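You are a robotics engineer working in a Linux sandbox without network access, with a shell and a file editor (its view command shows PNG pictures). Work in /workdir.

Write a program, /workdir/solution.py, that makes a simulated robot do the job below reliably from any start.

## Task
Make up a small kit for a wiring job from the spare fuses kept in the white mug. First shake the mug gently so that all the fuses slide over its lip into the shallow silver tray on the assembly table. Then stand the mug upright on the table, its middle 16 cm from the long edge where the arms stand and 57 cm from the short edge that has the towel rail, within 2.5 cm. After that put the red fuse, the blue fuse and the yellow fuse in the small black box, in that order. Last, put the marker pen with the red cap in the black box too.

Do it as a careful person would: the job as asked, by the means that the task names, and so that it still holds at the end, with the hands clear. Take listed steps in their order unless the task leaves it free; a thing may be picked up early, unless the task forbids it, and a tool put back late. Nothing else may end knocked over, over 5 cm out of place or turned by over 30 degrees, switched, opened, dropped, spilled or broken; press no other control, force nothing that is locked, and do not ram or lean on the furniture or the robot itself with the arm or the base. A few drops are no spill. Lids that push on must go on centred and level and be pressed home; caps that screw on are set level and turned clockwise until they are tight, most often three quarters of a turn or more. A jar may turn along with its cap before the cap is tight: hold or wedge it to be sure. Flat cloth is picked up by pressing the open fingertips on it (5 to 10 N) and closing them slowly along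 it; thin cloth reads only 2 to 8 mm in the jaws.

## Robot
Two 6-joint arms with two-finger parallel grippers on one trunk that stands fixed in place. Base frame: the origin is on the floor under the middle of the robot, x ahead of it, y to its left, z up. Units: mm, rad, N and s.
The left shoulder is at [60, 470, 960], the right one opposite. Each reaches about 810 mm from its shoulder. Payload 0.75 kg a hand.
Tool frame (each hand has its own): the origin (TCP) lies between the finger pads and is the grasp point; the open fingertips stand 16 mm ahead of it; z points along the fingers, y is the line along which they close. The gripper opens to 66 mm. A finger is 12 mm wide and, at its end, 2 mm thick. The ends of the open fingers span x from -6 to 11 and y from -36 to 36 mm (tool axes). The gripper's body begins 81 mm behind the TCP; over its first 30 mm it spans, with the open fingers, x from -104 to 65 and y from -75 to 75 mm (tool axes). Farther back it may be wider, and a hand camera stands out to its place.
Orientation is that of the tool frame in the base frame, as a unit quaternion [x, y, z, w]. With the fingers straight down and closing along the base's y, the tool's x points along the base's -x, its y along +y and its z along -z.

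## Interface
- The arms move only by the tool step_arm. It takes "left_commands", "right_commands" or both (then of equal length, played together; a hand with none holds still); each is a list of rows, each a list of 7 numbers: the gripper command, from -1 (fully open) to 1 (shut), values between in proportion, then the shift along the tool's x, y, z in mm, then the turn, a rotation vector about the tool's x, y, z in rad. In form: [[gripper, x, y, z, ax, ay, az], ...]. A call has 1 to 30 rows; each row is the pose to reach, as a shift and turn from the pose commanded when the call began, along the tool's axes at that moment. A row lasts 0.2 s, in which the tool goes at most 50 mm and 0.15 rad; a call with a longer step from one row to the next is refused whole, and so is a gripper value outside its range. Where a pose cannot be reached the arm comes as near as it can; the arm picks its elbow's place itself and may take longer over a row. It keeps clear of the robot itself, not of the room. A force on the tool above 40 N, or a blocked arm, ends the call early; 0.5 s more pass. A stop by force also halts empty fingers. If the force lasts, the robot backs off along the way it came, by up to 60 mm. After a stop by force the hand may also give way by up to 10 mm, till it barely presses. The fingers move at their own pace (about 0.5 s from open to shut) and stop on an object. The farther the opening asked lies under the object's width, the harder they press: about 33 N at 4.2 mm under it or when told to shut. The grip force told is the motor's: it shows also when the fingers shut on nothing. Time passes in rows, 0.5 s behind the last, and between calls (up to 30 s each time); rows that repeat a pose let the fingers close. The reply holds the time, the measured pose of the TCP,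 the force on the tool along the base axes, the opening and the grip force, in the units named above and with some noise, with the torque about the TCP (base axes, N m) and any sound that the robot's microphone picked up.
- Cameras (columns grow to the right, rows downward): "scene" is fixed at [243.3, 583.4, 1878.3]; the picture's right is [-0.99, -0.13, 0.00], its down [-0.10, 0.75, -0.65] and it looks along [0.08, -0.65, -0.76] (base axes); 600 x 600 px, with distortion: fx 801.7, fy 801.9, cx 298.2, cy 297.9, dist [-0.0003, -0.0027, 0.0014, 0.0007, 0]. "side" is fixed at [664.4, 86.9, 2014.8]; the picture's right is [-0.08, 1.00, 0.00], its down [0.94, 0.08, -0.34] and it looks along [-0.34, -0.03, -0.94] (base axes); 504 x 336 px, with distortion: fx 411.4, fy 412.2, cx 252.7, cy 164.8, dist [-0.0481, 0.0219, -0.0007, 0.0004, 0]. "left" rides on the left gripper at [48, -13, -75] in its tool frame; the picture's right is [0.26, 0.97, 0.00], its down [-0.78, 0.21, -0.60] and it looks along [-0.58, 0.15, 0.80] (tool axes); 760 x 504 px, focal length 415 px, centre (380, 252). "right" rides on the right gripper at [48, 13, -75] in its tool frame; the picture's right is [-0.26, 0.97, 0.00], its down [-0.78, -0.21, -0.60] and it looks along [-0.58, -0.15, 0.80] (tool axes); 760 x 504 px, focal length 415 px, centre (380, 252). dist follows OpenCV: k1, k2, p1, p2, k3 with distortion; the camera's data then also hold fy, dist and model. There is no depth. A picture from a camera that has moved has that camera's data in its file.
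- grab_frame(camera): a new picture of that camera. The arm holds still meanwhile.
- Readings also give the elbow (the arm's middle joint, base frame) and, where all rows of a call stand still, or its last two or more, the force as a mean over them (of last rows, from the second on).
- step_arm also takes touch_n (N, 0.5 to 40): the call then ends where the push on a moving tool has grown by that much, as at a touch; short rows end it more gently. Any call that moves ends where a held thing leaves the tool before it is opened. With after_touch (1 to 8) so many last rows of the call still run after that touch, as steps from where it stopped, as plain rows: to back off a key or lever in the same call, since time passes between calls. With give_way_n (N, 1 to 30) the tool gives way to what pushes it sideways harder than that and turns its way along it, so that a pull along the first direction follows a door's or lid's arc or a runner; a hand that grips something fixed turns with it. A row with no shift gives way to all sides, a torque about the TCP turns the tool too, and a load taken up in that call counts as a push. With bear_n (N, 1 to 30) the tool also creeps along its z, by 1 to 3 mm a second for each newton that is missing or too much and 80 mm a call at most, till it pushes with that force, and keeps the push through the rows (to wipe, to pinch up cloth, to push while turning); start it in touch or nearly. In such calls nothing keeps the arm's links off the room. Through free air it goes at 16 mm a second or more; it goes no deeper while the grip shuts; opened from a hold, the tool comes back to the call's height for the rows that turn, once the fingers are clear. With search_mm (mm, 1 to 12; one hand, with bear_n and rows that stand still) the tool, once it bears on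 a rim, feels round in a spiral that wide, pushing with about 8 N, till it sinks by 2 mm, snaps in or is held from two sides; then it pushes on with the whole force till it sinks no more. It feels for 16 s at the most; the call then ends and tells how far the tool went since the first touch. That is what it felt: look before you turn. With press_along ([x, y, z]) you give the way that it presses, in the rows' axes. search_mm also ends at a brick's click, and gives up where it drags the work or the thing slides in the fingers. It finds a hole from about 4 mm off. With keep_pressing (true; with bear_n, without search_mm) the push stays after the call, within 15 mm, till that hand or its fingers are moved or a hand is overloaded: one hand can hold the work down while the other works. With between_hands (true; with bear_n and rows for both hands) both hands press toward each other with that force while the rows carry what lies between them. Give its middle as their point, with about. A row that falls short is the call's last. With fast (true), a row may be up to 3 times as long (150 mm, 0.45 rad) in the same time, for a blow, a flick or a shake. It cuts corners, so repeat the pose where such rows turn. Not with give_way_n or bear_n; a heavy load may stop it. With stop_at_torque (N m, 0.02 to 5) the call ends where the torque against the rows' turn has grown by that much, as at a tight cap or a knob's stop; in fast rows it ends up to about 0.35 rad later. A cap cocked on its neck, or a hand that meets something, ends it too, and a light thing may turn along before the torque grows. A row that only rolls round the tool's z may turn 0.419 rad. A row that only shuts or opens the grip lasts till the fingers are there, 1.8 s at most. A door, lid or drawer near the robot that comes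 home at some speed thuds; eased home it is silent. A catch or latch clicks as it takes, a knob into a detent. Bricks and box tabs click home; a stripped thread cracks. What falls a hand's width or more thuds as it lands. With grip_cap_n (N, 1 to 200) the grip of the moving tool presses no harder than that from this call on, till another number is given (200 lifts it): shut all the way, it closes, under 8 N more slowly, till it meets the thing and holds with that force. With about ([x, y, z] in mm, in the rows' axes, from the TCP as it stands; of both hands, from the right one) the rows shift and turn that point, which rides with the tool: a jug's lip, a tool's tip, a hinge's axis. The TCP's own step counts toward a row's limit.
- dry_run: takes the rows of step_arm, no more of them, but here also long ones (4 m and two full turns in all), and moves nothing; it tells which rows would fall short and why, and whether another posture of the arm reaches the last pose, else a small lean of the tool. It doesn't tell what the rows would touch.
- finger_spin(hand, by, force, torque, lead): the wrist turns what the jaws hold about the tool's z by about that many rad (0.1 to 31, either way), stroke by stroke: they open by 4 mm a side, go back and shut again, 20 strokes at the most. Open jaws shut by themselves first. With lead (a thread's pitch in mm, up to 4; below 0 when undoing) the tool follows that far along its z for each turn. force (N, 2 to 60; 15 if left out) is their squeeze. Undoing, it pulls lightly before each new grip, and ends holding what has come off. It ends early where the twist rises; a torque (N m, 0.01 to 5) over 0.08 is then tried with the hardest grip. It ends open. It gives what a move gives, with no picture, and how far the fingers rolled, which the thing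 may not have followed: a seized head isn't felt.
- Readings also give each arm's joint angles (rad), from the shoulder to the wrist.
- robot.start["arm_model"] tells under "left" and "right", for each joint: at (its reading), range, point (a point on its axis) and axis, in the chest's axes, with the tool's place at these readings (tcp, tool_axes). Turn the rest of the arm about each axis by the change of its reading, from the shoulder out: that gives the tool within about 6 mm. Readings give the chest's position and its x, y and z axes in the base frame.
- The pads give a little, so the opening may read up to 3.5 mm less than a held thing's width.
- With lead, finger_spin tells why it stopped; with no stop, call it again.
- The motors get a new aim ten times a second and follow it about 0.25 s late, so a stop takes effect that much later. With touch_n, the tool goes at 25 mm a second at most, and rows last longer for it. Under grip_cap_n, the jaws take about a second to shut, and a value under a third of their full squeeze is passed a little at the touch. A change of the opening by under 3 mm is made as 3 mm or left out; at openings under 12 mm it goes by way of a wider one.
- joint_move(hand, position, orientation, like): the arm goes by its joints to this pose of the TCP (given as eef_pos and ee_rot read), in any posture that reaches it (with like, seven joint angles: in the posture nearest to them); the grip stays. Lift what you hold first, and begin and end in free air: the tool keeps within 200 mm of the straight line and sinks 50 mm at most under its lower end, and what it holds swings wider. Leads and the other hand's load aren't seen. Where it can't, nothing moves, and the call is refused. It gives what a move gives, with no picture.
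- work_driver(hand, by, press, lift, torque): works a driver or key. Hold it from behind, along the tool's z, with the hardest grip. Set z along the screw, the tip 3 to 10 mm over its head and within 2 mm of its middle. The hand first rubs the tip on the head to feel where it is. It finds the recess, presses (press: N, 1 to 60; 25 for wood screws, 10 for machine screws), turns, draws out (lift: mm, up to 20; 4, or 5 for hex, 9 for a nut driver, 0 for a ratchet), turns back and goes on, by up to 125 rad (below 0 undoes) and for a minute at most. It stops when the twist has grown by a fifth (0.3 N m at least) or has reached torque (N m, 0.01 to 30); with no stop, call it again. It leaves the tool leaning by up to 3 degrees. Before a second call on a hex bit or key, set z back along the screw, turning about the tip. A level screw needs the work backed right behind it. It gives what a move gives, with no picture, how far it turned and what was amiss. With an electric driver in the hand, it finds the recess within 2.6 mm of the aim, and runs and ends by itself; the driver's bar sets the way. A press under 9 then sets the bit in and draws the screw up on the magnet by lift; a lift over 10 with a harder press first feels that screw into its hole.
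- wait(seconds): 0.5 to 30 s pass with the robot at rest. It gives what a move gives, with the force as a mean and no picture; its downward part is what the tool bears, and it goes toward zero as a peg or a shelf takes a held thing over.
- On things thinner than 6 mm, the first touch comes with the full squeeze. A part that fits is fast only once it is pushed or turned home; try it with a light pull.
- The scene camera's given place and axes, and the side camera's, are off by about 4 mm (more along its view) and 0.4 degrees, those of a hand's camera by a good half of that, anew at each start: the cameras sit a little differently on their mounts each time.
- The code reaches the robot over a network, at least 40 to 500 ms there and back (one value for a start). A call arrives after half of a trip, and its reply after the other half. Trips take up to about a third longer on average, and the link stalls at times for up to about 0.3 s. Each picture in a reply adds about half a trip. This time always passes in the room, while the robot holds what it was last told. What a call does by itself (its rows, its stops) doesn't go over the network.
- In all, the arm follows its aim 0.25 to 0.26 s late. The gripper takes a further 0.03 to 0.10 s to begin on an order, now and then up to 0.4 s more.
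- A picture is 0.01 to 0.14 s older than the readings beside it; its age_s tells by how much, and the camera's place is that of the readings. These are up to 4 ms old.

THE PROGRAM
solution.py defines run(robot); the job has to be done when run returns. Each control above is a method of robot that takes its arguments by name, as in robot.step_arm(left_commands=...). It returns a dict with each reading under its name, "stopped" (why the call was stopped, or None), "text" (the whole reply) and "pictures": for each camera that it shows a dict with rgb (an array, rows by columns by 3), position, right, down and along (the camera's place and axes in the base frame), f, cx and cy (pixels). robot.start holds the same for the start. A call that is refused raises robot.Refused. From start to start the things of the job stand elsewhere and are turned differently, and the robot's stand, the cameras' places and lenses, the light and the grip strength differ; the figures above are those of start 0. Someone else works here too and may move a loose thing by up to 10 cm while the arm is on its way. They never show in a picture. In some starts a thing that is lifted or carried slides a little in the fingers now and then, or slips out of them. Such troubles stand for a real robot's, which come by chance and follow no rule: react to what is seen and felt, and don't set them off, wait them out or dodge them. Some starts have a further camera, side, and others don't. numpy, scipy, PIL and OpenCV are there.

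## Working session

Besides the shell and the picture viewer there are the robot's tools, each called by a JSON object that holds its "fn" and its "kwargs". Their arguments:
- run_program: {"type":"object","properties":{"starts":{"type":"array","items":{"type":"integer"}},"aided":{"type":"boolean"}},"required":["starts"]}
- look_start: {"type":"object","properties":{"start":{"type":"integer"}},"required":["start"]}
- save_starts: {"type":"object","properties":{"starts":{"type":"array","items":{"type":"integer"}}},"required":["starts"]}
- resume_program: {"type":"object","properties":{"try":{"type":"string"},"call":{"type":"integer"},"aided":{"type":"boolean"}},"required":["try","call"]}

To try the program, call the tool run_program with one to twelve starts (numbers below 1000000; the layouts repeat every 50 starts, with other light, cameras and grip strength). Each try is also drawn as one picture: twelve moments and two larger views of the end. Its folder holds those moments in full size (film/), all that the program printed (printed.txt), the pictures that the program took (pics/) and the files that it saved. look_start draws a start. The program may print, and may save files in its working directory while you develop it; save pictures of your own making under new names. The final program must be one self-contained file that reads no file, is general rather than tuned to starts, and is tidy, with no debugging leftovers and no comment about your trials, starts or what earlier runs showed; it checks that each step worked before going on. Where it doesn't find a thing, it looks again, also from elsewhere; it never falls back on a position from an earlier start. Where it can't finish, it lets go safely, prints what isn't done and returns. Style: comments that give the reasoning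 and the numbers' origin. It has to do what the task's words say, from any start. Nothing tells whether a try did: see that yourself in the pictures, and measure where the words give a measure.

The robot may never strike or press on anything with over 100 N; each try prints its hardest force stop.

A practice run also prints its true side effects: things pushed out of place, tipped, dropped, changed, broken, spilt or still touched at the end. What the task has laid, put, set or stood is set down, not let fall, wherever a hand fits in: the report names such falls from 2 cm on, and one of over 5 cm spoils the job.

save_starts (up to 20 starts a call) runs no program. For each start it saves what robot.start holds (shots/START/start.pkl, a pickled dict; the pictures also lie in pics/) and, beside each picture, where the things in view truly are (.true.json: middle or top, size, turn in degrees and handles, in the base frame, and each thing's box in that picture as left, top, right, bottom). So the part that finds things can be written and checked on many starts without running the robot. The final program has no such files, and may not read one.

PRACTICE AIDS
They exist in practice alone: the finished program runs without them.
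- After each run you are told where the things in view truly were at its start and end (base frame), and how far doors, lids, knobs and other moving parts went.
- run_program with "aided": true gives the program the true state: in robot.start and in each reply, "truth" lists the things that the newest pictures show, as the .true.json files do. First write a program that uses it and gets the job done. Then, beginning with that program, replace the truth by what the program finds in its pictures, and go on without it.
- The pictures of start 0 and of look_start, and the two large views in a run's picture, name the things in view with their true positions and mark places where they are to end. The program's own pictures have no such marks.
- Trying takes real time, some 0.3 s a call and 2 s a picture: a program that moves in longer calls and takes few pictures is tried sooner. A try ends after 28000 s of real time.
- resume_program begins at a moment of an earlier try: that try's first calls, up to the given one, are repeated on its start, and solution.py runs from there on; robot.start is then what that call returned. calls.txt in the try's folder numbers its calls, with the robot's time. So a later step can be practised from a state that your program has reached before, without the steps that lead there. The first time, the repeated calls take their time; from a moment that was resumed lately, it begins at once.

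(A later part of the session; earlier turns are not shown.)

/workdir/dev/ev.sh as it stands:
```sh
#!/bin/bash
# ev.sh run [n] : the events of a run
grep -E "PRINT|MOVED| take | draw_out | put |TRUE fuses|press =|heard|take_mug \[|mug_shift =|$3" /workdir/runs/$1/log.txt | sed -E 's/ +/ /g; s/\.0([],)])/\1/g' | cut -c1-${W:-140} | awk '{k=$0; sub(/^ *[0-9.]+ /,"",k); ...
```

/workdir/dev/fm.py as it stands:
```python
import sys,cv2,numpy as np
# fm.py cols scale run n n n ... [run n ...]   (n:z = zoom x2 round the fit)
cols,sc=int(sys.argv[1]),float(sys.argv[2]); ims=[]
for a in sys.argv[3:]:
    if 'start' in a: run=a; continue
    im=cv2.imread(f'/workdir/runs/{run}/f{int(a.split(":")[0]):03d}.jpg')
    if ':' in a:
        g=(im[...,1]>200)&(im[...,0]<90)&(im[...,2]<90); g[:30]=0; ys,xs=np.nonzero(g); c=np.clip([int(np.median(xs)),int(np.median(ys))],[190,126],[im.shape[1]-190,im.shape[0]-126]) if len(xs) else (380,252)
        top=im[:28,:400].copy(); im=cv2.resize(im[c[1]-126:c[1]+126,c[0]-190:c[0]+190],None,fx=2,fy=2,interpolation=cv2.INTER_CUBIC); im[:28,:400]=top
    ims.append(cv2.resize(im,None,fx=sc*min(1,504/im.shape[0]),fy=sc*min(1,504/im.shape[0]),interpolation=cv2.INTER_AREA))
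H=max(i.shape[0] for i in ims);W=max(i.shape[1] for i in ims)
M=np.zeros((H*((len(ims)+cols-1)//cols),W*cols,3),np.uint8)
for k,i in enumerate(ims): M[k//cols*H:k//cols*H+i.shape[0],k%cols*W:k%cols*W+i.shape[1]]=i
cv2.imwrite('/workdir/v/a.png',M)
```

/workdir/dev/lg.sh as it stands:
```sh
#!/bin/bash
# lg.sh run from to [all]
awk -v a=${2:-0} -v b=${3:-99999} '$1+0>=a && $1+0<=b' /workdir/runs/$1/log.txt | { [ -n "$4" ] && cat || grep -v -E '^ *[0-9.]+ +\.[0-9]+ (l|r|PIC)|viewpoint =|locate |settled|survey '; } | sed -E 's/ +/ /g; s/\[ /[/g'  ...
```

```bash
cd /workdir; sed -i 's/mug_shift =|\$3"/mug_shift =|${3:-ZZZZ}"/' dev/ev.sh; dev/ev.sh 026_start24 40; echo; dev/ev.sh 026_start40 50
```

```text
 20.2 mug_shift = [ 4.9 -0.2 0. ] 
 20.2 take_mug [ 4.9 -0.2 0. ]
 51.3 press = -1.0 | off [-0.3 -0.5 -1.2]
 70.6 MOVED box [332, -273, 947] 127.0 -> [333, -278, 947] 126.0 0
 116.0 press = 9.8 | off [ 0.2 -2. 10.1]
 131.4 TRUE fuses [([413, -130, 928], -9, 180), ([378, -51, 928], 180, 180), ([373, -90, 938], -152, 90)]
 145.6 mug_shift = [-3.7 2.2 0. ] 
 155.2 take right red fuse Plan(0.0 at [ 411.9 -134.2 939. ] h 81 p 90 open 45)
 184.7 press = 1.1 | off [ 1.1 -1. 1.1]
 192.6 put right box
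 197.2 MOVED tray [413, -85, 935] -86.0 -> [419, -85, 935] -85.0 0
 221.5 press = 7.0 | off [1.9 1.4 7.4]
 233.4 MOVED box [333, -278, 947] 126.0 -> [339, -278, 947] 126.0 0
 233.4 TRUE fuses [([344, -266, 928], -29, 180), ([382, -51, 928], -179, 180), ([379, -90, 938], 173, 90)]
 242.6 take right blue fuse Plan(6.1 at [383.3 -51.5 937.2] h -164 p 80 open 48)
 288.6 press = 1.7 | off [ 2.4 -0.8 2. ]
 296.0 put right box
 307.6 MOVED tray [419, -85, 935] -85.0 -> [415, -85, 935] -84.0 0
 332.3 press = 5.2 | off [1.2 1.7 5.6]
 345.1 TRUE fuses [([342, -269, 928], -29, 180), ([359, -313, 928], -55, 180), ([372, -95, 938], 134, 90)]
 360.5 take right yellow fuse Plan(1.8 at [368.7 -87.5 943.2] h -260 p 80 open 40)
 408.7 press = 11.9 | off [ 0.2 1.3 12.3]
 408.7 PRINT Setback: a finger landed beside the yellow fuse on something else
 423.4 TRUE fuses [([342, -269, 928], -29, 180), ([359, -313, 928], -55, 180), ([372, -95, 938], -170, 90)]
 432.1 take right yellow fuse Plan(3.0 at [379.7 -96. 945.8] h -167 p 80 open 48)
 488.5 press = 0.8 | off [-1.6 0.5 0.8]
 500.6 put right box
 512.8 MOVED tray [415, -85, 935] -84.0 -> [275, -304, 1027] 137.0 27
 515.9 MOVED tray [275, -304, 1027] 137.0 -> [276, -303, 1000] 138.0 7
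 524.5 PRINT Setback: the right arm was stopped: stopped in row 2 (right hand): the force on the tool passed its limit at 40 N (the readings
 536.5 put right box
 541.5 MOVED tray [276, -303, 1000] 138.0 -> [321, -212, 1083] 1.0 35
 548.7 MOVED tray [321, -212, 1083] 1.0 -> [404, -306, 1027] -51.0 19
 548.7 PRINT Setback: the box isn't where it was
 554.6 put right box
 557.0 MOVED tray [404, -306, 1027] -51.0 -> [348, -247, 1085] -6.0 35
 561.5 MOVED tray [348, -247, 1085] -6.0 -> [298, -418, 1152] -2.0 17
 566.4 MOVED tray [298, -418, 1152] -2.0 -> [324, -214, 1089] 1.0 35
 570.1 MOVED tray [324, -214, 1089] 1.0 -> [326, -293, 1090] 43.0 33
 574.2 MOVED tray [326, -293, 1090] 43.0 -> [299, -419, 1152] -2.0 17

 18.1 mug_shift = [ 6.5 -5.7 0. ] 
 18.1 take_mug [ 6.5 -5.7 0. ]
 43.2 press = -0.1 | off [-0.3 -0.3 0.3]
 100.6 press = 6.8 | off [ 2.7 -3.5 9.5]
 115.5 TRUE fuses [([481, 2, 928], 84, 180), ([467, 45, 928], 57, 0), ([438, 12, 928], -92, 180)]
 130.3 mug_shift = [-8.6 13.1 0. ] 
 130.3 take_mug [-8.6 13.1 0. ]
 156.4 press = 0.1 | off [ 0.7 -0.4 1.1]
 179.8 press = 7.8 | off [ 0.8 -2.5 8.1]
 190.3 mug_shift = [-0. 11. 0.] 
 200.0 take right red fuse Plan(13.9 at [480.7 -1. 937.3] h -185 p 50 open 53)
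 243.5 press = 1.7 | off [0.2 0.3 1.7]
 255.1 put right box
 260.7 MOVED tray [474, 60, 935] 87.0 -> [439, 67, 935] 85.0 0
 280.0 press = 4.2 | off [ 1.1 -0.5 4.6]
 292.1 MOVED box [414, -179, 947] -111.0 -> [418, -175, 947] -112.0 0
 292.1 TRUE fuses [([473, 109, 928], -113, 180), ([433, 58, 928], 51, 0), ([396, 39, 940], 84, 61)]
 296.8 take right red fuse Plan(10.4 at [461.8 95.3 943. ] h 61 p 40 open 40)
 325.1 press = 2.4 | off [-0.6 0.9 2.9]
 332.2 put right box
 356.8 press = 3.3 | off [0.9 0.5 3.5]
 367.4 TRUE fuses [([429, -157, 928], -107, 180), ([434, 58, 928], 51, 0), ([396, 39, 940], 84, 61)]
 377.6 take right blue fuse Plan(3.9 at [428.5 57.5 950.2] h 50 p 60 open 40)
 405.2 press = 3.2 | off [ 2.6 -0. 3.6]
 412.1 put right box
 440.0 press = 4.0 | off [ 0.6 -0.4 3.8]
 450.3 TRUE fuses [([429, -157, 928], -107, 180), ([408, -192, 928], 74, 0), ([397, 37, 940], 85, 60)]
 466.5 take right yellow fuse Plan(1.3 at [388.2 33.7 956. ] h 88 p 60 open 40)
 506.6 press = 0.4 | off [ 0.4 -0.8 0.4]
 510.0 PRINT Setback: the fingers missed the yellow fuse
 534.5 take right yellow fuse Plan(1.7 at [389.6 34.5 957.9] h 79 p 60 open 40)
 559.6 press = -0.5 | off [ 0.3 0.1 -0.5]
 571.1 put right box
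 577.8 MOVED tray [440, 67, 935] 85.0 -> [434, -106, 1018] 102.0 6
 577.8 PRINT Setback: the box isn't where it was
 582.4 put right box
 584.6 MOVED tray [434, -106, 1018] 102.0 -> [437, -206, 1054] 69.0 41
 589.6 MOVED tray [437, -206, 1054] 69.0 -> [319, -522, 1132] -2.0 34
 595.2 MOVED tray [319, -522, 1132] -2.0 -> [435, -212, 1057] 52.0 40
 600.1 MOVED tray [435, -212, 1057] 52.0 -> [318, -522, 1132] -2.0 34
 606.0 MOVED tray [318, -522, 1132] -2.0 -> [412, -209, 1059] 22.0 38
 606.0 PRINT Setback: can't get a good look at the box
 609.6 put right box
 612.5 MOVED tray [412, -209, 1059] 22.0 -> [476, -358, 1052] 24.0 45
 616.7 MOVED tray [476, -358, 1052] 24.0 -> [317, -522, 1129] -2.0 34
 622.0 MOVED tray [317, -522, 1129] -2.0 -> [439, -216, 1056] 55.0 40
 627.0 MOVED tray [439, -216, 1056] 55.0 -> [319, -523, 1131] -3.0 34
 632.1 MOVED tray [319, -523, 1131] -3.0 -> [437, -216, 1057] 55.0 40
 637.2 MOVED tray [437, -216, 1057] 55.0 -> [318, -523, 1130] -2.0 34
 637.2 PRINT Setback: can't get a good look at the box
```

```bash
cd /workdir; W=170 dev/lg.sh 026_start24 423 513 all | grep -v PIC | cut -c1-170; echo; W=170 dev/lg.sh 026_start40 466 578 all | grep -v -E "PIC|viewpoint|locate" | cut -c1-150
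```

```text
 423.4 .176 r 4 [323.5 -273.7 1086.8] F [8. 7. 1.] w 65.6 0.1 J [11 138 197] 
 423.4 #57 search box [337.6 -280.7 916.9] h 127 tilt [-2. -1.2] q 0.96 seen 0.77 ERR [0.6 0.3 -2.6] yaw 2.1 ttilt 0 0.7s
 423.4 #58 find_fuse red fuse [338.8 -273.9 932.9] h 334 tilt [-1.8 0.6] q 0.98 seen 0.84 ERR [-0.6 0.5 4.7] yaw 3.4 ttilt 180 2.3s
 423.4 #59 find_fuse blue fuse [354.9 -315.3 927.5] h 307 tilt [-0.9 0.1] q 0.93 seen 0.84 ERR [0.7 1.3 -0.6] yaw 2.2 ttilt 180 2.5s
 423.4 find_fuse yellow fuse None
 423.4 fuses_in = red fuse blue fuse 
 423.4 TRUE fuses [([342.0, -269.0, 928.0], -29.0, 180), ([359.0, -313.0, 928.0], -55.0, 180), ([372.0, -95.0, 938.0], -170.0, 90)]
 423.4 fetch_fuse yellow fuse
 423.4 fuses_in tray
 423.4 locate right tray
 423.4 viewpoint = Plan(1.6 at [361.9 -118.2 1072.9] h 47 p 90 open 66) 
 432.1 .178 r 7 [362.3 -117.9 1072.6] F [-14. -18. -11.] w 65.6 0.1 J [39 98 177] 
 432.1 #60 search tray [417.7 -86. 916.9] h 98 tilt [-0.9 -0.7] q 0.93 seen 0.68 ERR [2.7 -1. -3.1] yaw 1.9 ttilt 0 0.7s
 432.1 find_fuse red fuse None
 432.1 find_fuse blue fuse None
 432.1 #61 find_fuse yellow fuse [375.2 -88.9 938.7] h 207 tilt [-20.5 68.1] q 0.99 seen 0.66 ERR [5.3 0.5 -0.4] yaw 17.0 ttilt 90 2.4s
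 432.1 fuses_in = yellow fuse 
 432.1 TRUE fuses [([342.0, -269.0, 928.0], -29.0, 180), ([359.0, -313.0, 928.0], -55.0, 180), ([372.0, -95.0, 938.0], -170.0, 90)]
 432.1 grasp = Plan(3.0 at [379.7 -96. 945.8] h -167 p 80 open 48) 
 432.1 fingertip = Plan(3.0 at [379.4 -93.5 947.5] h -250 p 60 open 0) 
 432.1 grasp = Plan(18.0 at [374.5 -73.8 941.9] h -267 p 50 open 40) 
 432.1 fingertip = Plan(72.4 at [376.3 -74.3 944.2] h -106 p 30 open 0) 
 432.1 take right yellow fuse Plan(3.0 at [379.7 -96. 945.8] h -167 p 80 open 48)
 432.1 steer right yellow fuse Plan(3.0 at [379.7 -96. 945.8] h -167 p 80 open 48) 70 30
 448.3 .180 r 21 [385.1 -108.5 1030.4] F [1. 1. 4.] w 65.6 0.1 J [40 113 154] 
 450.1 .181 r 4 [384.4 -109. 1028.4] F [0. 2. 4.] w 47.6 0.0 J [40 113 154] 
 451.5 .182 r 3 [383.8 -106.2 1018.1] F [5. 2. 7.] w 47.6 0.1 J [40 116 150] 
 451.5 #62 refine yellow fuse [372.7 -92.1 938.4] h 202 tilt [-32.6 82.7] q 0.90 seen 0.84 ERR [2.9 -2.7 0.3] yaw 12.0 ttilt 90 0.8s
 455.2 .184 r 7 [377.8 -99.8 976.5] F [4. 3. 7.] w 47.6 0.0 J [42 128 138] 
 455.2 #63 refine yellow fuse [371.2 -90.7 936.6] h 201 tilt [-32.7 82.6] q 0.92 seen 0.84 ERR [1.4 -1.3 -1.3] yaw 11.2 ttilt 90 0.8s
 455.2 steer = [376.1 -97.5 943.8] [] 
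 459.5 .186 r 9 [376.7 -99.1 994.1] F [-1. -2. -10.] w 47.6 0.0 J [42 122 145] 
 461.3 .187 r 5 [380.8 -108.4 1015.5] F [-2. -1. -9.] w 47.6 0.0 J [39 118 150] 
 461.3 grasp = Plan(1.0 at [373.1 -95.5 944.7] h -68 p 80 open 40) 
 461.3 steer right yellow fuse Plan(1.0 at [373.1 -95.5 944.7] h -68 p 80 open 40) 70 30
 469.8 .188 r 30 [378.9 -107.4 1028.1] F [10. 10. -0.] w 47.6 0.2 J [38 116 153] 
 472.1 .189 r 7 [377.7 -107. 1029.8] F [4. 4. -4.] w 47.6 0.0 J [38 115 153] 
 474.0 .190 r 4 [378. -106.8 1031. ] F [9. 9. -0.] w 39.6 0.0 J [38 115 153] 
 476.0 .191 r 6 [377.3 -104.9 1013.5] F [4. 2. 8.] w 39.6 0.0 J [39 120 148] 
 476.0 #64 refine yellow fuse [371.3 -92.2 936.1] h 201 tilt [-31.9 84.8] q 0.97 seen 0.69 ERR [1.5 -2.9 -1.9] yaw 11.3 ttilt 90 0.7s
 479.7 .193 r 7 [373.9 -99.7 973.4] F [3. 2. 7.] w 39.6 0.1 J [41 130 137] 
 479.7 #65 refine yellow fuse [371.1 -92.5 936.2] h 200 tilt [-33.2 85.3] q 0.96 seen 0.69 ERR [1.3 -3.1 -1.7] yaw 10.5 ttilt 90 0.8s
 479.7 steer = [373. -97.4 944.3] [] 
 482.7 .195 r 3 [372.9 -97.9 967.9] F [3. 3. 7.] w 39.6 0.1 J [41 132 134] 
 484.2 .196 r 3 [372.1 -96.4 961.8] F [4. 4. 7.] w 39.6 0.0 J [42 133 132] 
 485.6 .197 r 3 [373. -97.6 954.8] F [3. 3. 7.] w 39.6 0.1 J [42 134 131] 
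 487.0 .198 r 3 [372.9 -96.7 949.6] F [3. 3. 7.] w 39.6 0.1 J [42 135 129] 
 488.5 .199 r 3 [371.4 -96.9 943.1] F [3. 3. 7.] w 39.6 0.1 J [43 137 127] 
 488.5 press = 0.8 | off [-1.6 0.5 0.8]
 495.4 .200 r 6 [371.4 -97.3 940.6] F [-3. -3. 3.] w 11.6 13.8 J [43 138 126] 
 498.0 .201 r 9 [370.8 -98.8 956.5] F [-2. 0. -11.] w 11.2 14.4 J [42 134 133] 
 500.6 .202 r 9 [376.2 -106.1 1013.2] F [-1. -1. -12.] w 11.2 15.0 J [38 121 148] 
 500.6 box_up = False 
 500.6 box_up yellow fuse
 500.6 put right box
 500.6 drop = Plan(11.8 at [306.1 -267.4 944.2] h -221 p 75 open 19) 
 500.6 steer right box Plan(11.8 at [306.1 -267.4 944.2] h -221 p 75 open 19) 91.0 65.0
 510.9 .203 r 30 [306.8 -266.3 1051.7] F [14. 9. 3.] w 11.2 15.1 J [-9 173 159] 
 512.8 .204 r 5 [307.3 -267.1 1038.2] F [3. -0. 6.] w 11.2 14.8 J [-9 177 154] 
 512.8 MOVED tray [415.0, -85.0, 935.0] -84.0 -> [275.0, -304.0, 1027.0] 137.0 27
 512.8 #66 refine box [339.4 -278.6 915.1] h 129 tilt [-2.9 -0.6] q 0.60 seen 0.33 ERR [2.4 2.4 -4.4] yaw 4.0 ttilt 0 0.5s

 466.5 .224 r 11 [363.9 23. 1068.7] F [-13. -20. -8.] w 66.0 0.0 J [46 98 120] 
 466.5 #67 search tray [436.5 67.1 918.5] h 85 tilt [3.2 0.5] q 0.94 seen 0.69 ERR [-3.5 0.1 -1.5] yaw -0.1 ttilt 0 0.5s
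 466.5 find_fuse red fuse None
 466.5 find_fuse blue fuse None
 466.5 #68 find_fuse yellow fuse [388.3 36.9 946.1] h 266 tilt [2.7 86.9] q 0.90 seen 0.44 ERR [-8.4 -0.3 0.1] yaw 1.4 ttilt 60 2.4s
 466.5 fuses_in = yellow fuse 
 466.5 TRUE fuses [([429.0, -157.0, 928.0], -107.0, 180), ([408.0, -192.0, 928.0], 74.0, 0), ([397.0, 37.0, 940.0], 85.0, 60)]
 466.5 grasp = Plan(1.3 at [388.2 33.7 956. ] h 88 p 60 open 40) 
 466.5 grasp = Plan(44.3 at [381.6 50.5 951.5] h -244 p 50 open 32) 
 466.5 take right yellow fuse Plan(1.3 at [388.2 33.7 956. ] h 88 p 60 open 40)
 466.5 steer right yellow fuse Plan(1.3 at [388.2 33.7 956. ] h 88 p 60 open 40) 70 30
 476.9 .226 r 16 [387.3 -9.8 1026.7] F [12. 14. 1.] w 66.0 0.0 J [43 118 111] 
 478.5 .227 r 4 [387.1 -10.3 1026.9] F [11. 13. 2.] w 39.9 0.1 J [43 119 111] 
 480.1 .228 r 5 [387.8 -0.9 1017.2] F [-15. -16. -5.] w 39.9 0.0 J [46 118 108] 
 480.1 #69 refine yellow fuse [393. 30.9 957.3] h 277 tilt [-13.8 87.7] q 0.79 seen 0.84 ERR [-3.8 -6.2 11.3] yaw 12.2 ttilt 60 0.8s
 483.1 .230 r 6 [394.7 20.7 995.8] F [-13. -15. -3.] w 39.9 0.0 J [62 98 121] 
 483.1 #70 refine yellow fuse [394.2 29.4 960.4] h 279 tilt [-19.6 91.2] q 0.84 seen 0.69 ERR [-3.1 -8. 14.5] yaw 13.9 ttilt 60 0.7s
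 483.1 steer = [394.8 26.3 970.3] [] 
 485.7 .232 r 5 [395.7 21. 1015.5] F [-16. -16. -7.] w 39.9 0.0 J [62 91 127] 
 487.7 .233 r 7 [397.8 -5.4 1025.9] F [20. 21. 5.] w 39.9 0.1 J [55 100 128] 
 487.7 grasp = Plan(1.4 at [384.2 27.3 965.5] h -168 p 50 open 45) 
 487.7 steer right yellow fuse Plan(1.4 at [384.2 27.3 965.5] h -168 p 50 open 45) 70 30
 492.6 .234 r 17 [332.8 12.9 1028.7] F [8. 22. 4.] w 39.9 0.1 J [40 127 110] 
 494.2 .235 r 4 [332.1 13.4 1028.8] F [6. 17. 1.] w 45.0 0.0 J [40 128 110] 
 495.7 .236 r 5 [345.5 15. 1021.7] F [-8. -19. -3.] w 45.0 0.0 J [43 125 109] 
 495.7 #71 refine yellow fuse [379.5 29.1 959.8] h 280 tilt [-9.4 88.7] q 0.92 seen 0.31 ERR [-17.4 -7.5 13.8] yaw 14.8 ttilt 60 0.8s
 498.7 .238 r 6 [361.1 26.5 991.8] F [-8. -22. -4.] w 45.0 0.2 J [55 115 113] 
 498.7 #72 refine yellow fuse [381.3 31.5 959.4] h 278 tilt [-9.3 89.1] q 0.91 seen 0.32 ERR [-15.7 -5.2 13.4] yaw 13.4 ttilt 60 0.9s
 498.7 steer = [371.2 30.5 964.4] [] 
 501.6 .240 r 5 [371.6 30.4 986.3] F [-9. -20. -3.] w 45.0 0.1 J [58 112 113] 
 502.9 .241 r 4 [371.4 30.6 980.3] F [-0. 4. 6.] w 45.0 0.1 J [59 113 111] 
 504.1 .242 r 3 [371.5 30.7 975.6] F [3. 6. 6.] w 45.0 0.0 J [59 114 110] 
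 505.3 .243 r 3 [370.7 31.1 969. ] F [2. 5. 8.] w 45.0 0.0 J [60 116 109] 
 506.6 .244 r 4 [371.6 29.7 962.8] F [0. 3. 5.] w 45.0 0.1 J [60 117 108] 
 506.6 press = 0.4 | off [0.4 -0.8 0.4]
 510.0 .245 r 6 [371.8 29.7 961.6] F [-1. 1. 3.] w 0.0 2.6 J [60 117 108] 
 510.0 PRINT Setback: the fingers missed the yellow fuse
 510.0 recover 
 511.3 .246 l 4 [298.2 472.4 1165.2] F [-1. 2. 0.] w 33.9 0.1 J [-36 158 189] 
 512.7 .247 r 4 [371.6 29.1 960.7] F [-1. -2. 4.] w 0.0 3.2 J [60 117 108] 
 515.0 .248 r 9 [371.8 29.4 980.4] F [-1. -2. -9.] w 0.0 3.5 J [59 113 112] 
 517.4 .249 r 9 [327.8 21.8 1020.9] F [9. 22. 2.] w 0.0 3.1 J [48 118 120] 
 517.4 box_up yellow fuse
 517.4 fuses_in box
 522.7 .250 r 23 [370.9 -167.4 1083.8] F [1. 1. -6.] w 0.0 3.4 J [35 102 187] 
 524.4 .251 r 4 [370.7 -167.9 1086.4] F [1. 2. -6.] w 66.0 0.1 J [35 101 187] 
 524.4 #73 search box [412.7 -168.1 918.5] h 69 tilt [2.6 1. ] q 0.92 seen 0.70 ERR [-4.3 3.9 -1. ] yaw 1.1 ttilt 0 0.7s
 524.4 #74 find_fuse red fuse [417. -151.7 931.1] h 254 tilt [1.9 0.5] q 0.96 seen 0.84 ERR [-6.2 3.7 3. ] yaw 1.4 ttilt 180 3.1s
 524.4 #75 find_fuse blue fuse [396.9 -186.3 932.5] h 254 tilt [-0.7 1.3] q 0.97 seen 0.84 ERR [-5.4 4. 4.3] yaw -0.5 ttilt 0 3.3s
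 524.4 find_fuse yellow fuse None
 524.4 fuses_in = red fuse blue fuse 
 524.4 TRUE fuses [([429.0, -157.0, 928.0], -107.0, 180), ([408.0, -192.0, 928.0], 74.0, 0), ([397.0, 37.0, 940.0], 85.0, 60)]
 524.4 fetch_fuse yellow fuse
 524.4 fuses_in tray
 534.5 .253 r 10 [359.6 22.3 1064.3] F [2. 4. 6.] w 66.0 0.0 J [44 103 117] 
 534.5 #76 search tray [438.1 67.2 922. ] h 84 tilt [2.7 1.6] q 0.92 seen 0.71 ERR [-1.9 0.2 2. ] yaw -0.7 ttilt 0 0.6s
 534.5 find_fuse red fuse None
 534.5 find_fuse blue fuse None
 534.5 #77 find_fuse yellow fuse [390.2 37.6 947.9] h 267 tilt [5.8 88.1] q 0.89 seen 0.43 ERR [-6.6 0.7 1.9] yaw 1.9 ttilt 60 2.5s
 534.5 fuses_in = yellow fuse 
 534.5 TRUE fuses [([429.0, -157.0, 928.0], -107.0, 180), ([408.0, -192.0, 928.0], 74.0, 0), ([397.0, 37.0, 940.0], 85.0, 60)]
 534.5 grasp = Plan(1.7 at [389.6 34.5 957.9] h 79 p 60 open 40) 
 534.5 fingertip = Plan(11.0 at [390.7 27.3 950.7] h -258 p 55 open 0) 
 534.5 grasp = Plan(43.6 at [384. 51.5 953.5] h -246 p 50 open 40) 
 534.5 fingertip = Plan(122.3 at [390.1 49.5 950.4] h -83 p 50 open 0) 
 534.5 take right yellow fuse Plan(1.7 at [389.6 34.5 957.9] h 79 p 60 open 40)
 534.5 steer right yellow fuse Plan(1.7 at [389.6 34.5 957.9] h 79 p 60 open 40) 70 30
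 545.7 .255 r 15 [384.8 -8. 1027.8] F [16. 19. 5.] w 66.0 0.1 J [41 121 107] 
 547.2 .256 r 4 [385.1 -8.4 1028.1] F [15. 18. 4.] w 39.9 0.1 J [41 121 107] 
 549.0 .257 r 6 [384.2 1.6 1019.1] F [-14. -17. -4.] w 39.9 0.0 J [44 120 105] 
 549.0 #78 refine yellow fuse [393.3 42.6 950.3] h 267 tilt [2.3 92.1] q 0.72 seen 0.84 ERR [-3.9 5.5 4.3] yaw 2.4 ttilt 60 0.7s
 552.0 .259 r 7 [394.9 32.2 989. ] F [-16. -19. -6.] w 39.9 0.1 J [57 108 103] 
 552.0 #79 refine yellow fuse [393.5 42. 949.5] h 268 tilt [4.9 97.5] q 0.77 seen 0.83 ERR [-4.3 5.2 3.5] yaw 2.9 ttilt 60 0.6s
 552.0 steer = [392.9 38.9 959.6] [] 
 554.3 .261 r 4 [392.1 38.2 982.5] F [-13. -17. -1.] w 39.9 0.1 J [58 107 102] 
 555.7 .262 r 4 [392.1 39.7 978.7] F [4. 4. 7.] w 39.9 0.0 J [59 108 100] 
 557.0 .263 r 4 [392.4 38.7 970.1] F [4. 5. 8.] w 39.9 0.1 J [59 110 98] 
 558.2 .264 r 3 [393.2 38.2 964.5] F [4. 6. 6.] w 39.9 0.1 J [59 112 96] 
 559.6 .265 r 4 [393.2 39. 957.1] F [1. -1. 5.] w 39.9 0.1 J [60 113 95] 
 559.6 press = -0.5 | off [0.3 0.1 -0.5]
 566.1 .266 r 6 [392.3 39.9 956.6] F [1. 0. 6.] w 11.4 13.1 J [60 113 94] 
 568.7 .267 r 10 [390.9 39.1 969.1] F [-1. -2. -12.] w 11.4 12.9 J [60 109 100] 
 571.1 .268 r 9 [390.8 6.9 1021.4] F [15. 18. -1.] w 11.4 13.0 J [47 114 108] 
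 571.1 box_up = False 
 571.1 box_up yellow fuse
 571.1 put right box
 571.1 drop = Plan(11.3 at [393.2 -143.8 952.4] h -259 p 60 open 19) 
 571.1 steer right box Plan(11.3 at [393.2 -143.8 952.4] h -259 p 60 open 19) 91.0 65.0
 576.7 .269 r 9 [393.6 -142.1 1059.3] F [17. 12. 3.] w 11.4 13.1 J [21 140 135] 
 577.8 .270 r 3 [393.1 -144.4 1044.6] F [17. 11. 4.] w 11.4 12.9 J [20 145 131] 
 577.8 MOVED tray [440.0, 67.0, 935.0] 85.0 -> [434.0, -106.0, 1018.0] 102.0 6
 577.8 #80 refine box [414.5 -193.2 915.7] h 84 tilt [2.2 0.3] q 0.55 seen 0.16 ERR [-2.5 -21.2 -3.8] yaw 15.9 ttilt 0 0.3s
 577.8 PRINT Setback: the box isn't where it was
 577.8 recover 
```

```bash
cd /workdir; python dev/fm.py 3 0.6 026_start24 61:z 63:z 65:z 026_start40 77:z 78:z 79:z
```

```text
(no output)
```

View /workdir/v/a.png

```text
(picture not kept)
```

```bash
cd /workdir; cat src/10_geometry.py src/30_model.py
```

```text
# ---------------------------------------------------------------------------------- geometry

UP = np.array([0.0, 0.0, 1.0])
DEGREE = np.pi / 180
RANDOM = np.random.default_rng(0)

TABLE = 920.0                                 # height of the table's top
TRAY_SIZE = np.array([160.0, 110.0, 30.0])
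BOX_SIZE = np.array([130.0, 120.0, 55.0])
WALL, FLOOR = 3.5, 4.0                        # thickness, in both the tray and the box
MUG_RADIUS, MUG_HEIGHT = 39.0, 95.0
PEN_SIZE = np.array([135.0, 18.0, 18.0])
FUSE_BODY = np.array([29.0, 20.0, 8.0])       # the two blades stand out along its +y
BLADE = 12.0
# Centre line of the mug's handle, which defines the mug's +x.
HANDLE = np.array([(r, 0, z) for r, z in (
    (40, 79.5), (48, 80.3), (56, 78), (63.3, 73.3), (68.7, 66.6), (71.7, 58.5), (72, 50),
    (69.6, 42), (65.6, 35.2), (61, 29), (55.5, 23.2), (48.6, 18), (40, 14.5))])

# A box with its upright edges rounded by `radius`. Coming nearer than `margin` costs, and a touch
# costs `weight`. Throughout the planning, a cost of 1 is a blemish and one of 10 is a real risk.
Solid = namedtuple("Solid", "middle half margin weight radius axes", defaults=(0, 0, 0, np.eye(3)))


def rot(vector):
    """Rotation matrices of rotation vectors."""
    return Rotation.from_rotvec(vector).as_matrix()


def rotvec(matrix):
    return Rotation.from_matrix(matrix).as_rotvec()


def flat(angle):
    """Level unit vectors with these headings."""
    return np.stack([np.cos(angle), np.sin(angle), 0.0 * angle], axis=-1)


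def heading_of(vector):
    return np.arctan2(vector[..., 1], vector[..., 0])


def length(vector):
    return np.linalg.norm(vector, axis=-1)


def ramp(value, low, high):
    """0 at `low`, 1 at `high`, and constant beyond."""
    return np.clip((value - low) / (high - low), 0, 1)


def wrap(angle, period=2 * np.pi):
    return (angle + period / 2) % period - period / 2


def grid(*axes):
    """All combinations of the values, one to a row."""
    return np.stack(np.meshgrid(*axes, indexing="ij"), -1).reshape(-1, len(axes)).astype(float)


def turned(axes, vectors):
    """Each vector turned by its own matrix."""
    return (axes @ np.asarray(vectors, float)[..., None])[..., 0]


def tool_axes(heading, pitch):
    """A tool that points along `heading`, `pitch` under the horizon, and closes level."""
    return rot(np.multiply.outer(heading, UP)) @ rot(np.multiply.outer(np.pi / 2 + pitch, [0, 1, 0]))


def gap(solid, points):
    """Distance of points from a solid, negative inside."""
    x, y, z = np.moveaxis(abs((points - np.float32(solid.middle)) @ np.float32(solid.axes)) - np.float32(solid.half), -1, 0)
    across = np.hypot(np.maximum(x, 0), np.maximum(y, 0)) + np.minimum(np.maximum(x, y), 0) - solid.radius
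    return np.hypot(np.maximum(across, 0), np.maximum(z, 0)) + np.minimum(np.maximum(across, z), 0)


def outline(name):
    """Points on the surface of a thing, in its own frame."""
    if name == "mug":
        return np.array([MUG_RADIUS * flat(a) + z * UP for a in np.arange(12) * np.pi / 6 for z in (0, 48, 95)])
    if name == "pen":
        return np.array([(x, 8.5 * np.sin(a), 8.5 * np.cos(a)) for x in np.linspace(-67, 67, 12) for a in np.arange(6) * np.pi / 3])
    if name == "box":
        return grid((-0.5, 0.5), (-0.5, 0.5), (0, 1)) * BOX_SIZE
    return np.vstack([grid((-1, 0, 1), (-1, 0, 1), (-1, 1)) * FUSE_BODY / 2, grid((-11.5, 0, 11.5), [10 + BLADE], (-4, 4))])


def finger_corners(opening, depths=(0, 42, 58, 72)):
    """Corners of the wedge-shaped fingers at these depths from the tip: [finger, depth, corner, xyz]."""
    sections = []
    for depth in depths:
        back, front = -2.5 - 0.19 * depth, np.interp(depth, (0, 42, 58, 72), (8.9, 17.7, 31, 33))
        inner, outer = 0.04 * depth, 1.2 + 0.37 * min(depth, 64)
        sections.append([[x, opening / 2 + y, 16 - depth]
                         for x, y in ((back, inner), (front, inner), (front, outer), (back, outer))])
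    return np.array([sections, sections]) * [[[[1, -1, 1]]], [[[1, 1, 1]]]]


# ------------------------------------------------------------- what the hand must keep clear of


def walls(size):
    """The four walls of a tray, thickened outward so that no finger slips through unnoticed."""
    outs = [flat(quarter * np.pi / 2) for quarter in range(4)]
    return [Solid(out * (size / 2 - WALL + 4) + size / 2 * UP, np.where(abs(out) > 0.5, 4, size / 2), 5, 10)
            for out in outs]


SIZES = {"tray": TRAY_SIZE, "box": BOX_SIZE}
PARTS = {
    **{name: [Solid(0 * UP, FUSE_BODY / 2 - 0.5, 3, 5), Solid((0, 16, 0), (11.5, BLADE / 2, 3.5), 3, 5)]
       for name in FUSES},
    "tray": walls(TRAY_SIZE),
    "box": walls(BOX_SIZE),
    "mug": [Solid(UP * MUG_HEIGHT / 2, UP * MUG_HEIGHT / 2, 18, 30, MUG_RADIUS), Solid((58, 0, 48), (19, 7, 37), 18, 30)],
    "pen": [Solid(0 * UP, PEN_SIZE / 2, 8, 15)],    # a knock may roll it off the table
    # The table, a little sunk since fingertips may touch it, and the other tools and parts, which
    # stand from 290 mm behind its edge on and are up to 150 mm tall.
    "edge": [Solid((0, 0, -110), (2000, 2000, 100), 5, 20), Solid((590, 0, 50), (300, 2000, 100), 10, 4)],
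}


def pose_of(name, fit):
    """The pose that a fit stands for. The round pen's roll about its own axis means nothing."""
    if name == "pen":
        along = fit.axes[:, 0]
        return fit.place, rot(heading_of(along) * UP) @ rot([0, -np.arcsin(along[2]), 0])
    return fit.place, fit.axes if name in FUSES else rot(fit.heading * UP)


def apparent_pose(tcp, fit):
    """A standing thing's pose with the lean that the hand's tilt error lends it."""
    return tcp + rot(fit.tilt) @ (fit.place - tcp), fit.axes


def fit_of(place, axes):
    tilt = np.cross(UP, axes[:, 2])
    tilt *= np.arctan2(length(tilt), axes[2, 2]) / (length(tilt) + 1e-9)
    return Fit(place, heading_of(rot(-tilt) @ axes[:, 0]), tilt)


def room_in(name, fit):
    """The space over the floor of the tray or the box, 100 mm high."""
    return Solid(fit.place + (FLOOR + 50) * UP, np.r_[SIZES[name][:2] / 2 - WALL, 50], axes=rot(fit.heading * UP))


def hide_walls(view, name, fit):
    """Covers those walls of the tray or the box that stand between the camera and its floor."""
    size = SIZES[name]
    for quarter in range(4):
        out, along = flat(quarter * np.pi / 2), flat((quarter + 1) * np.pi / 2)
        corners = grid(abs(out) @ size / 2 - [0, WALL], np.array([-1, 1]) * (abs(along) @ size / 2), (0, size[2]))
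        frame = rot(fit.heading * UP) @ np.c_[out, along, UP]
        if (view.eye - fit.place) @ frame[:, 0] > corners[:, 0].min():
            view.cover(fit.place + corners @ frame.T, 3)


def hand_points(opening, spare):
    """Points on the fingers, their rail, the wrist, and the housing on the hand's back, which is
    made larger by `spare` (tool frame)."""
    return np.vstack([finger_corners(opening, (0, 5, 10, 16, 23, 31, 42, 50, 58, 72)).reshape(-1, 3),
                      grid((-30, 33), range(-75, 76, 25), (-72, -105)), grid((-35, 35), (-35, 35), (-150, -200)),
                      grid(np.linspace(-104 - spare, -46, 4), (-25, 0, 25), (-88 + spare / 2, -130))])


def hand_solids(place, axes):
    """A hand as something for the other one to keep well away from."""
    return [Solid(place + axes @ middle, half, 45, 30, 0, axes)
            for middle, half in (((0, 0, -28), (25, 50, 44)), ((-20, 0, -140), (85, 75, 68)))]


def solids_of(name, place, axes):
    return [part._replace(middle=place + axes @ part.middle, axes=axes) for part in PARTS[name]]


def crowding(solids, points, places, axes, room=0.0):
    """Cost of having these points at each pose; `room` widens all margins."""
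    points = np.float32(places[:, None] + points @ np.swapaxes(axes, -1, -2))
    cost = np.zeros(len(places))
    for solid in solids:
        cost += solid.weight * np.maximum(1 - gap(solid, points).min(axis=1) / (solid.margin + room), 0) ** 2
    return cost
```

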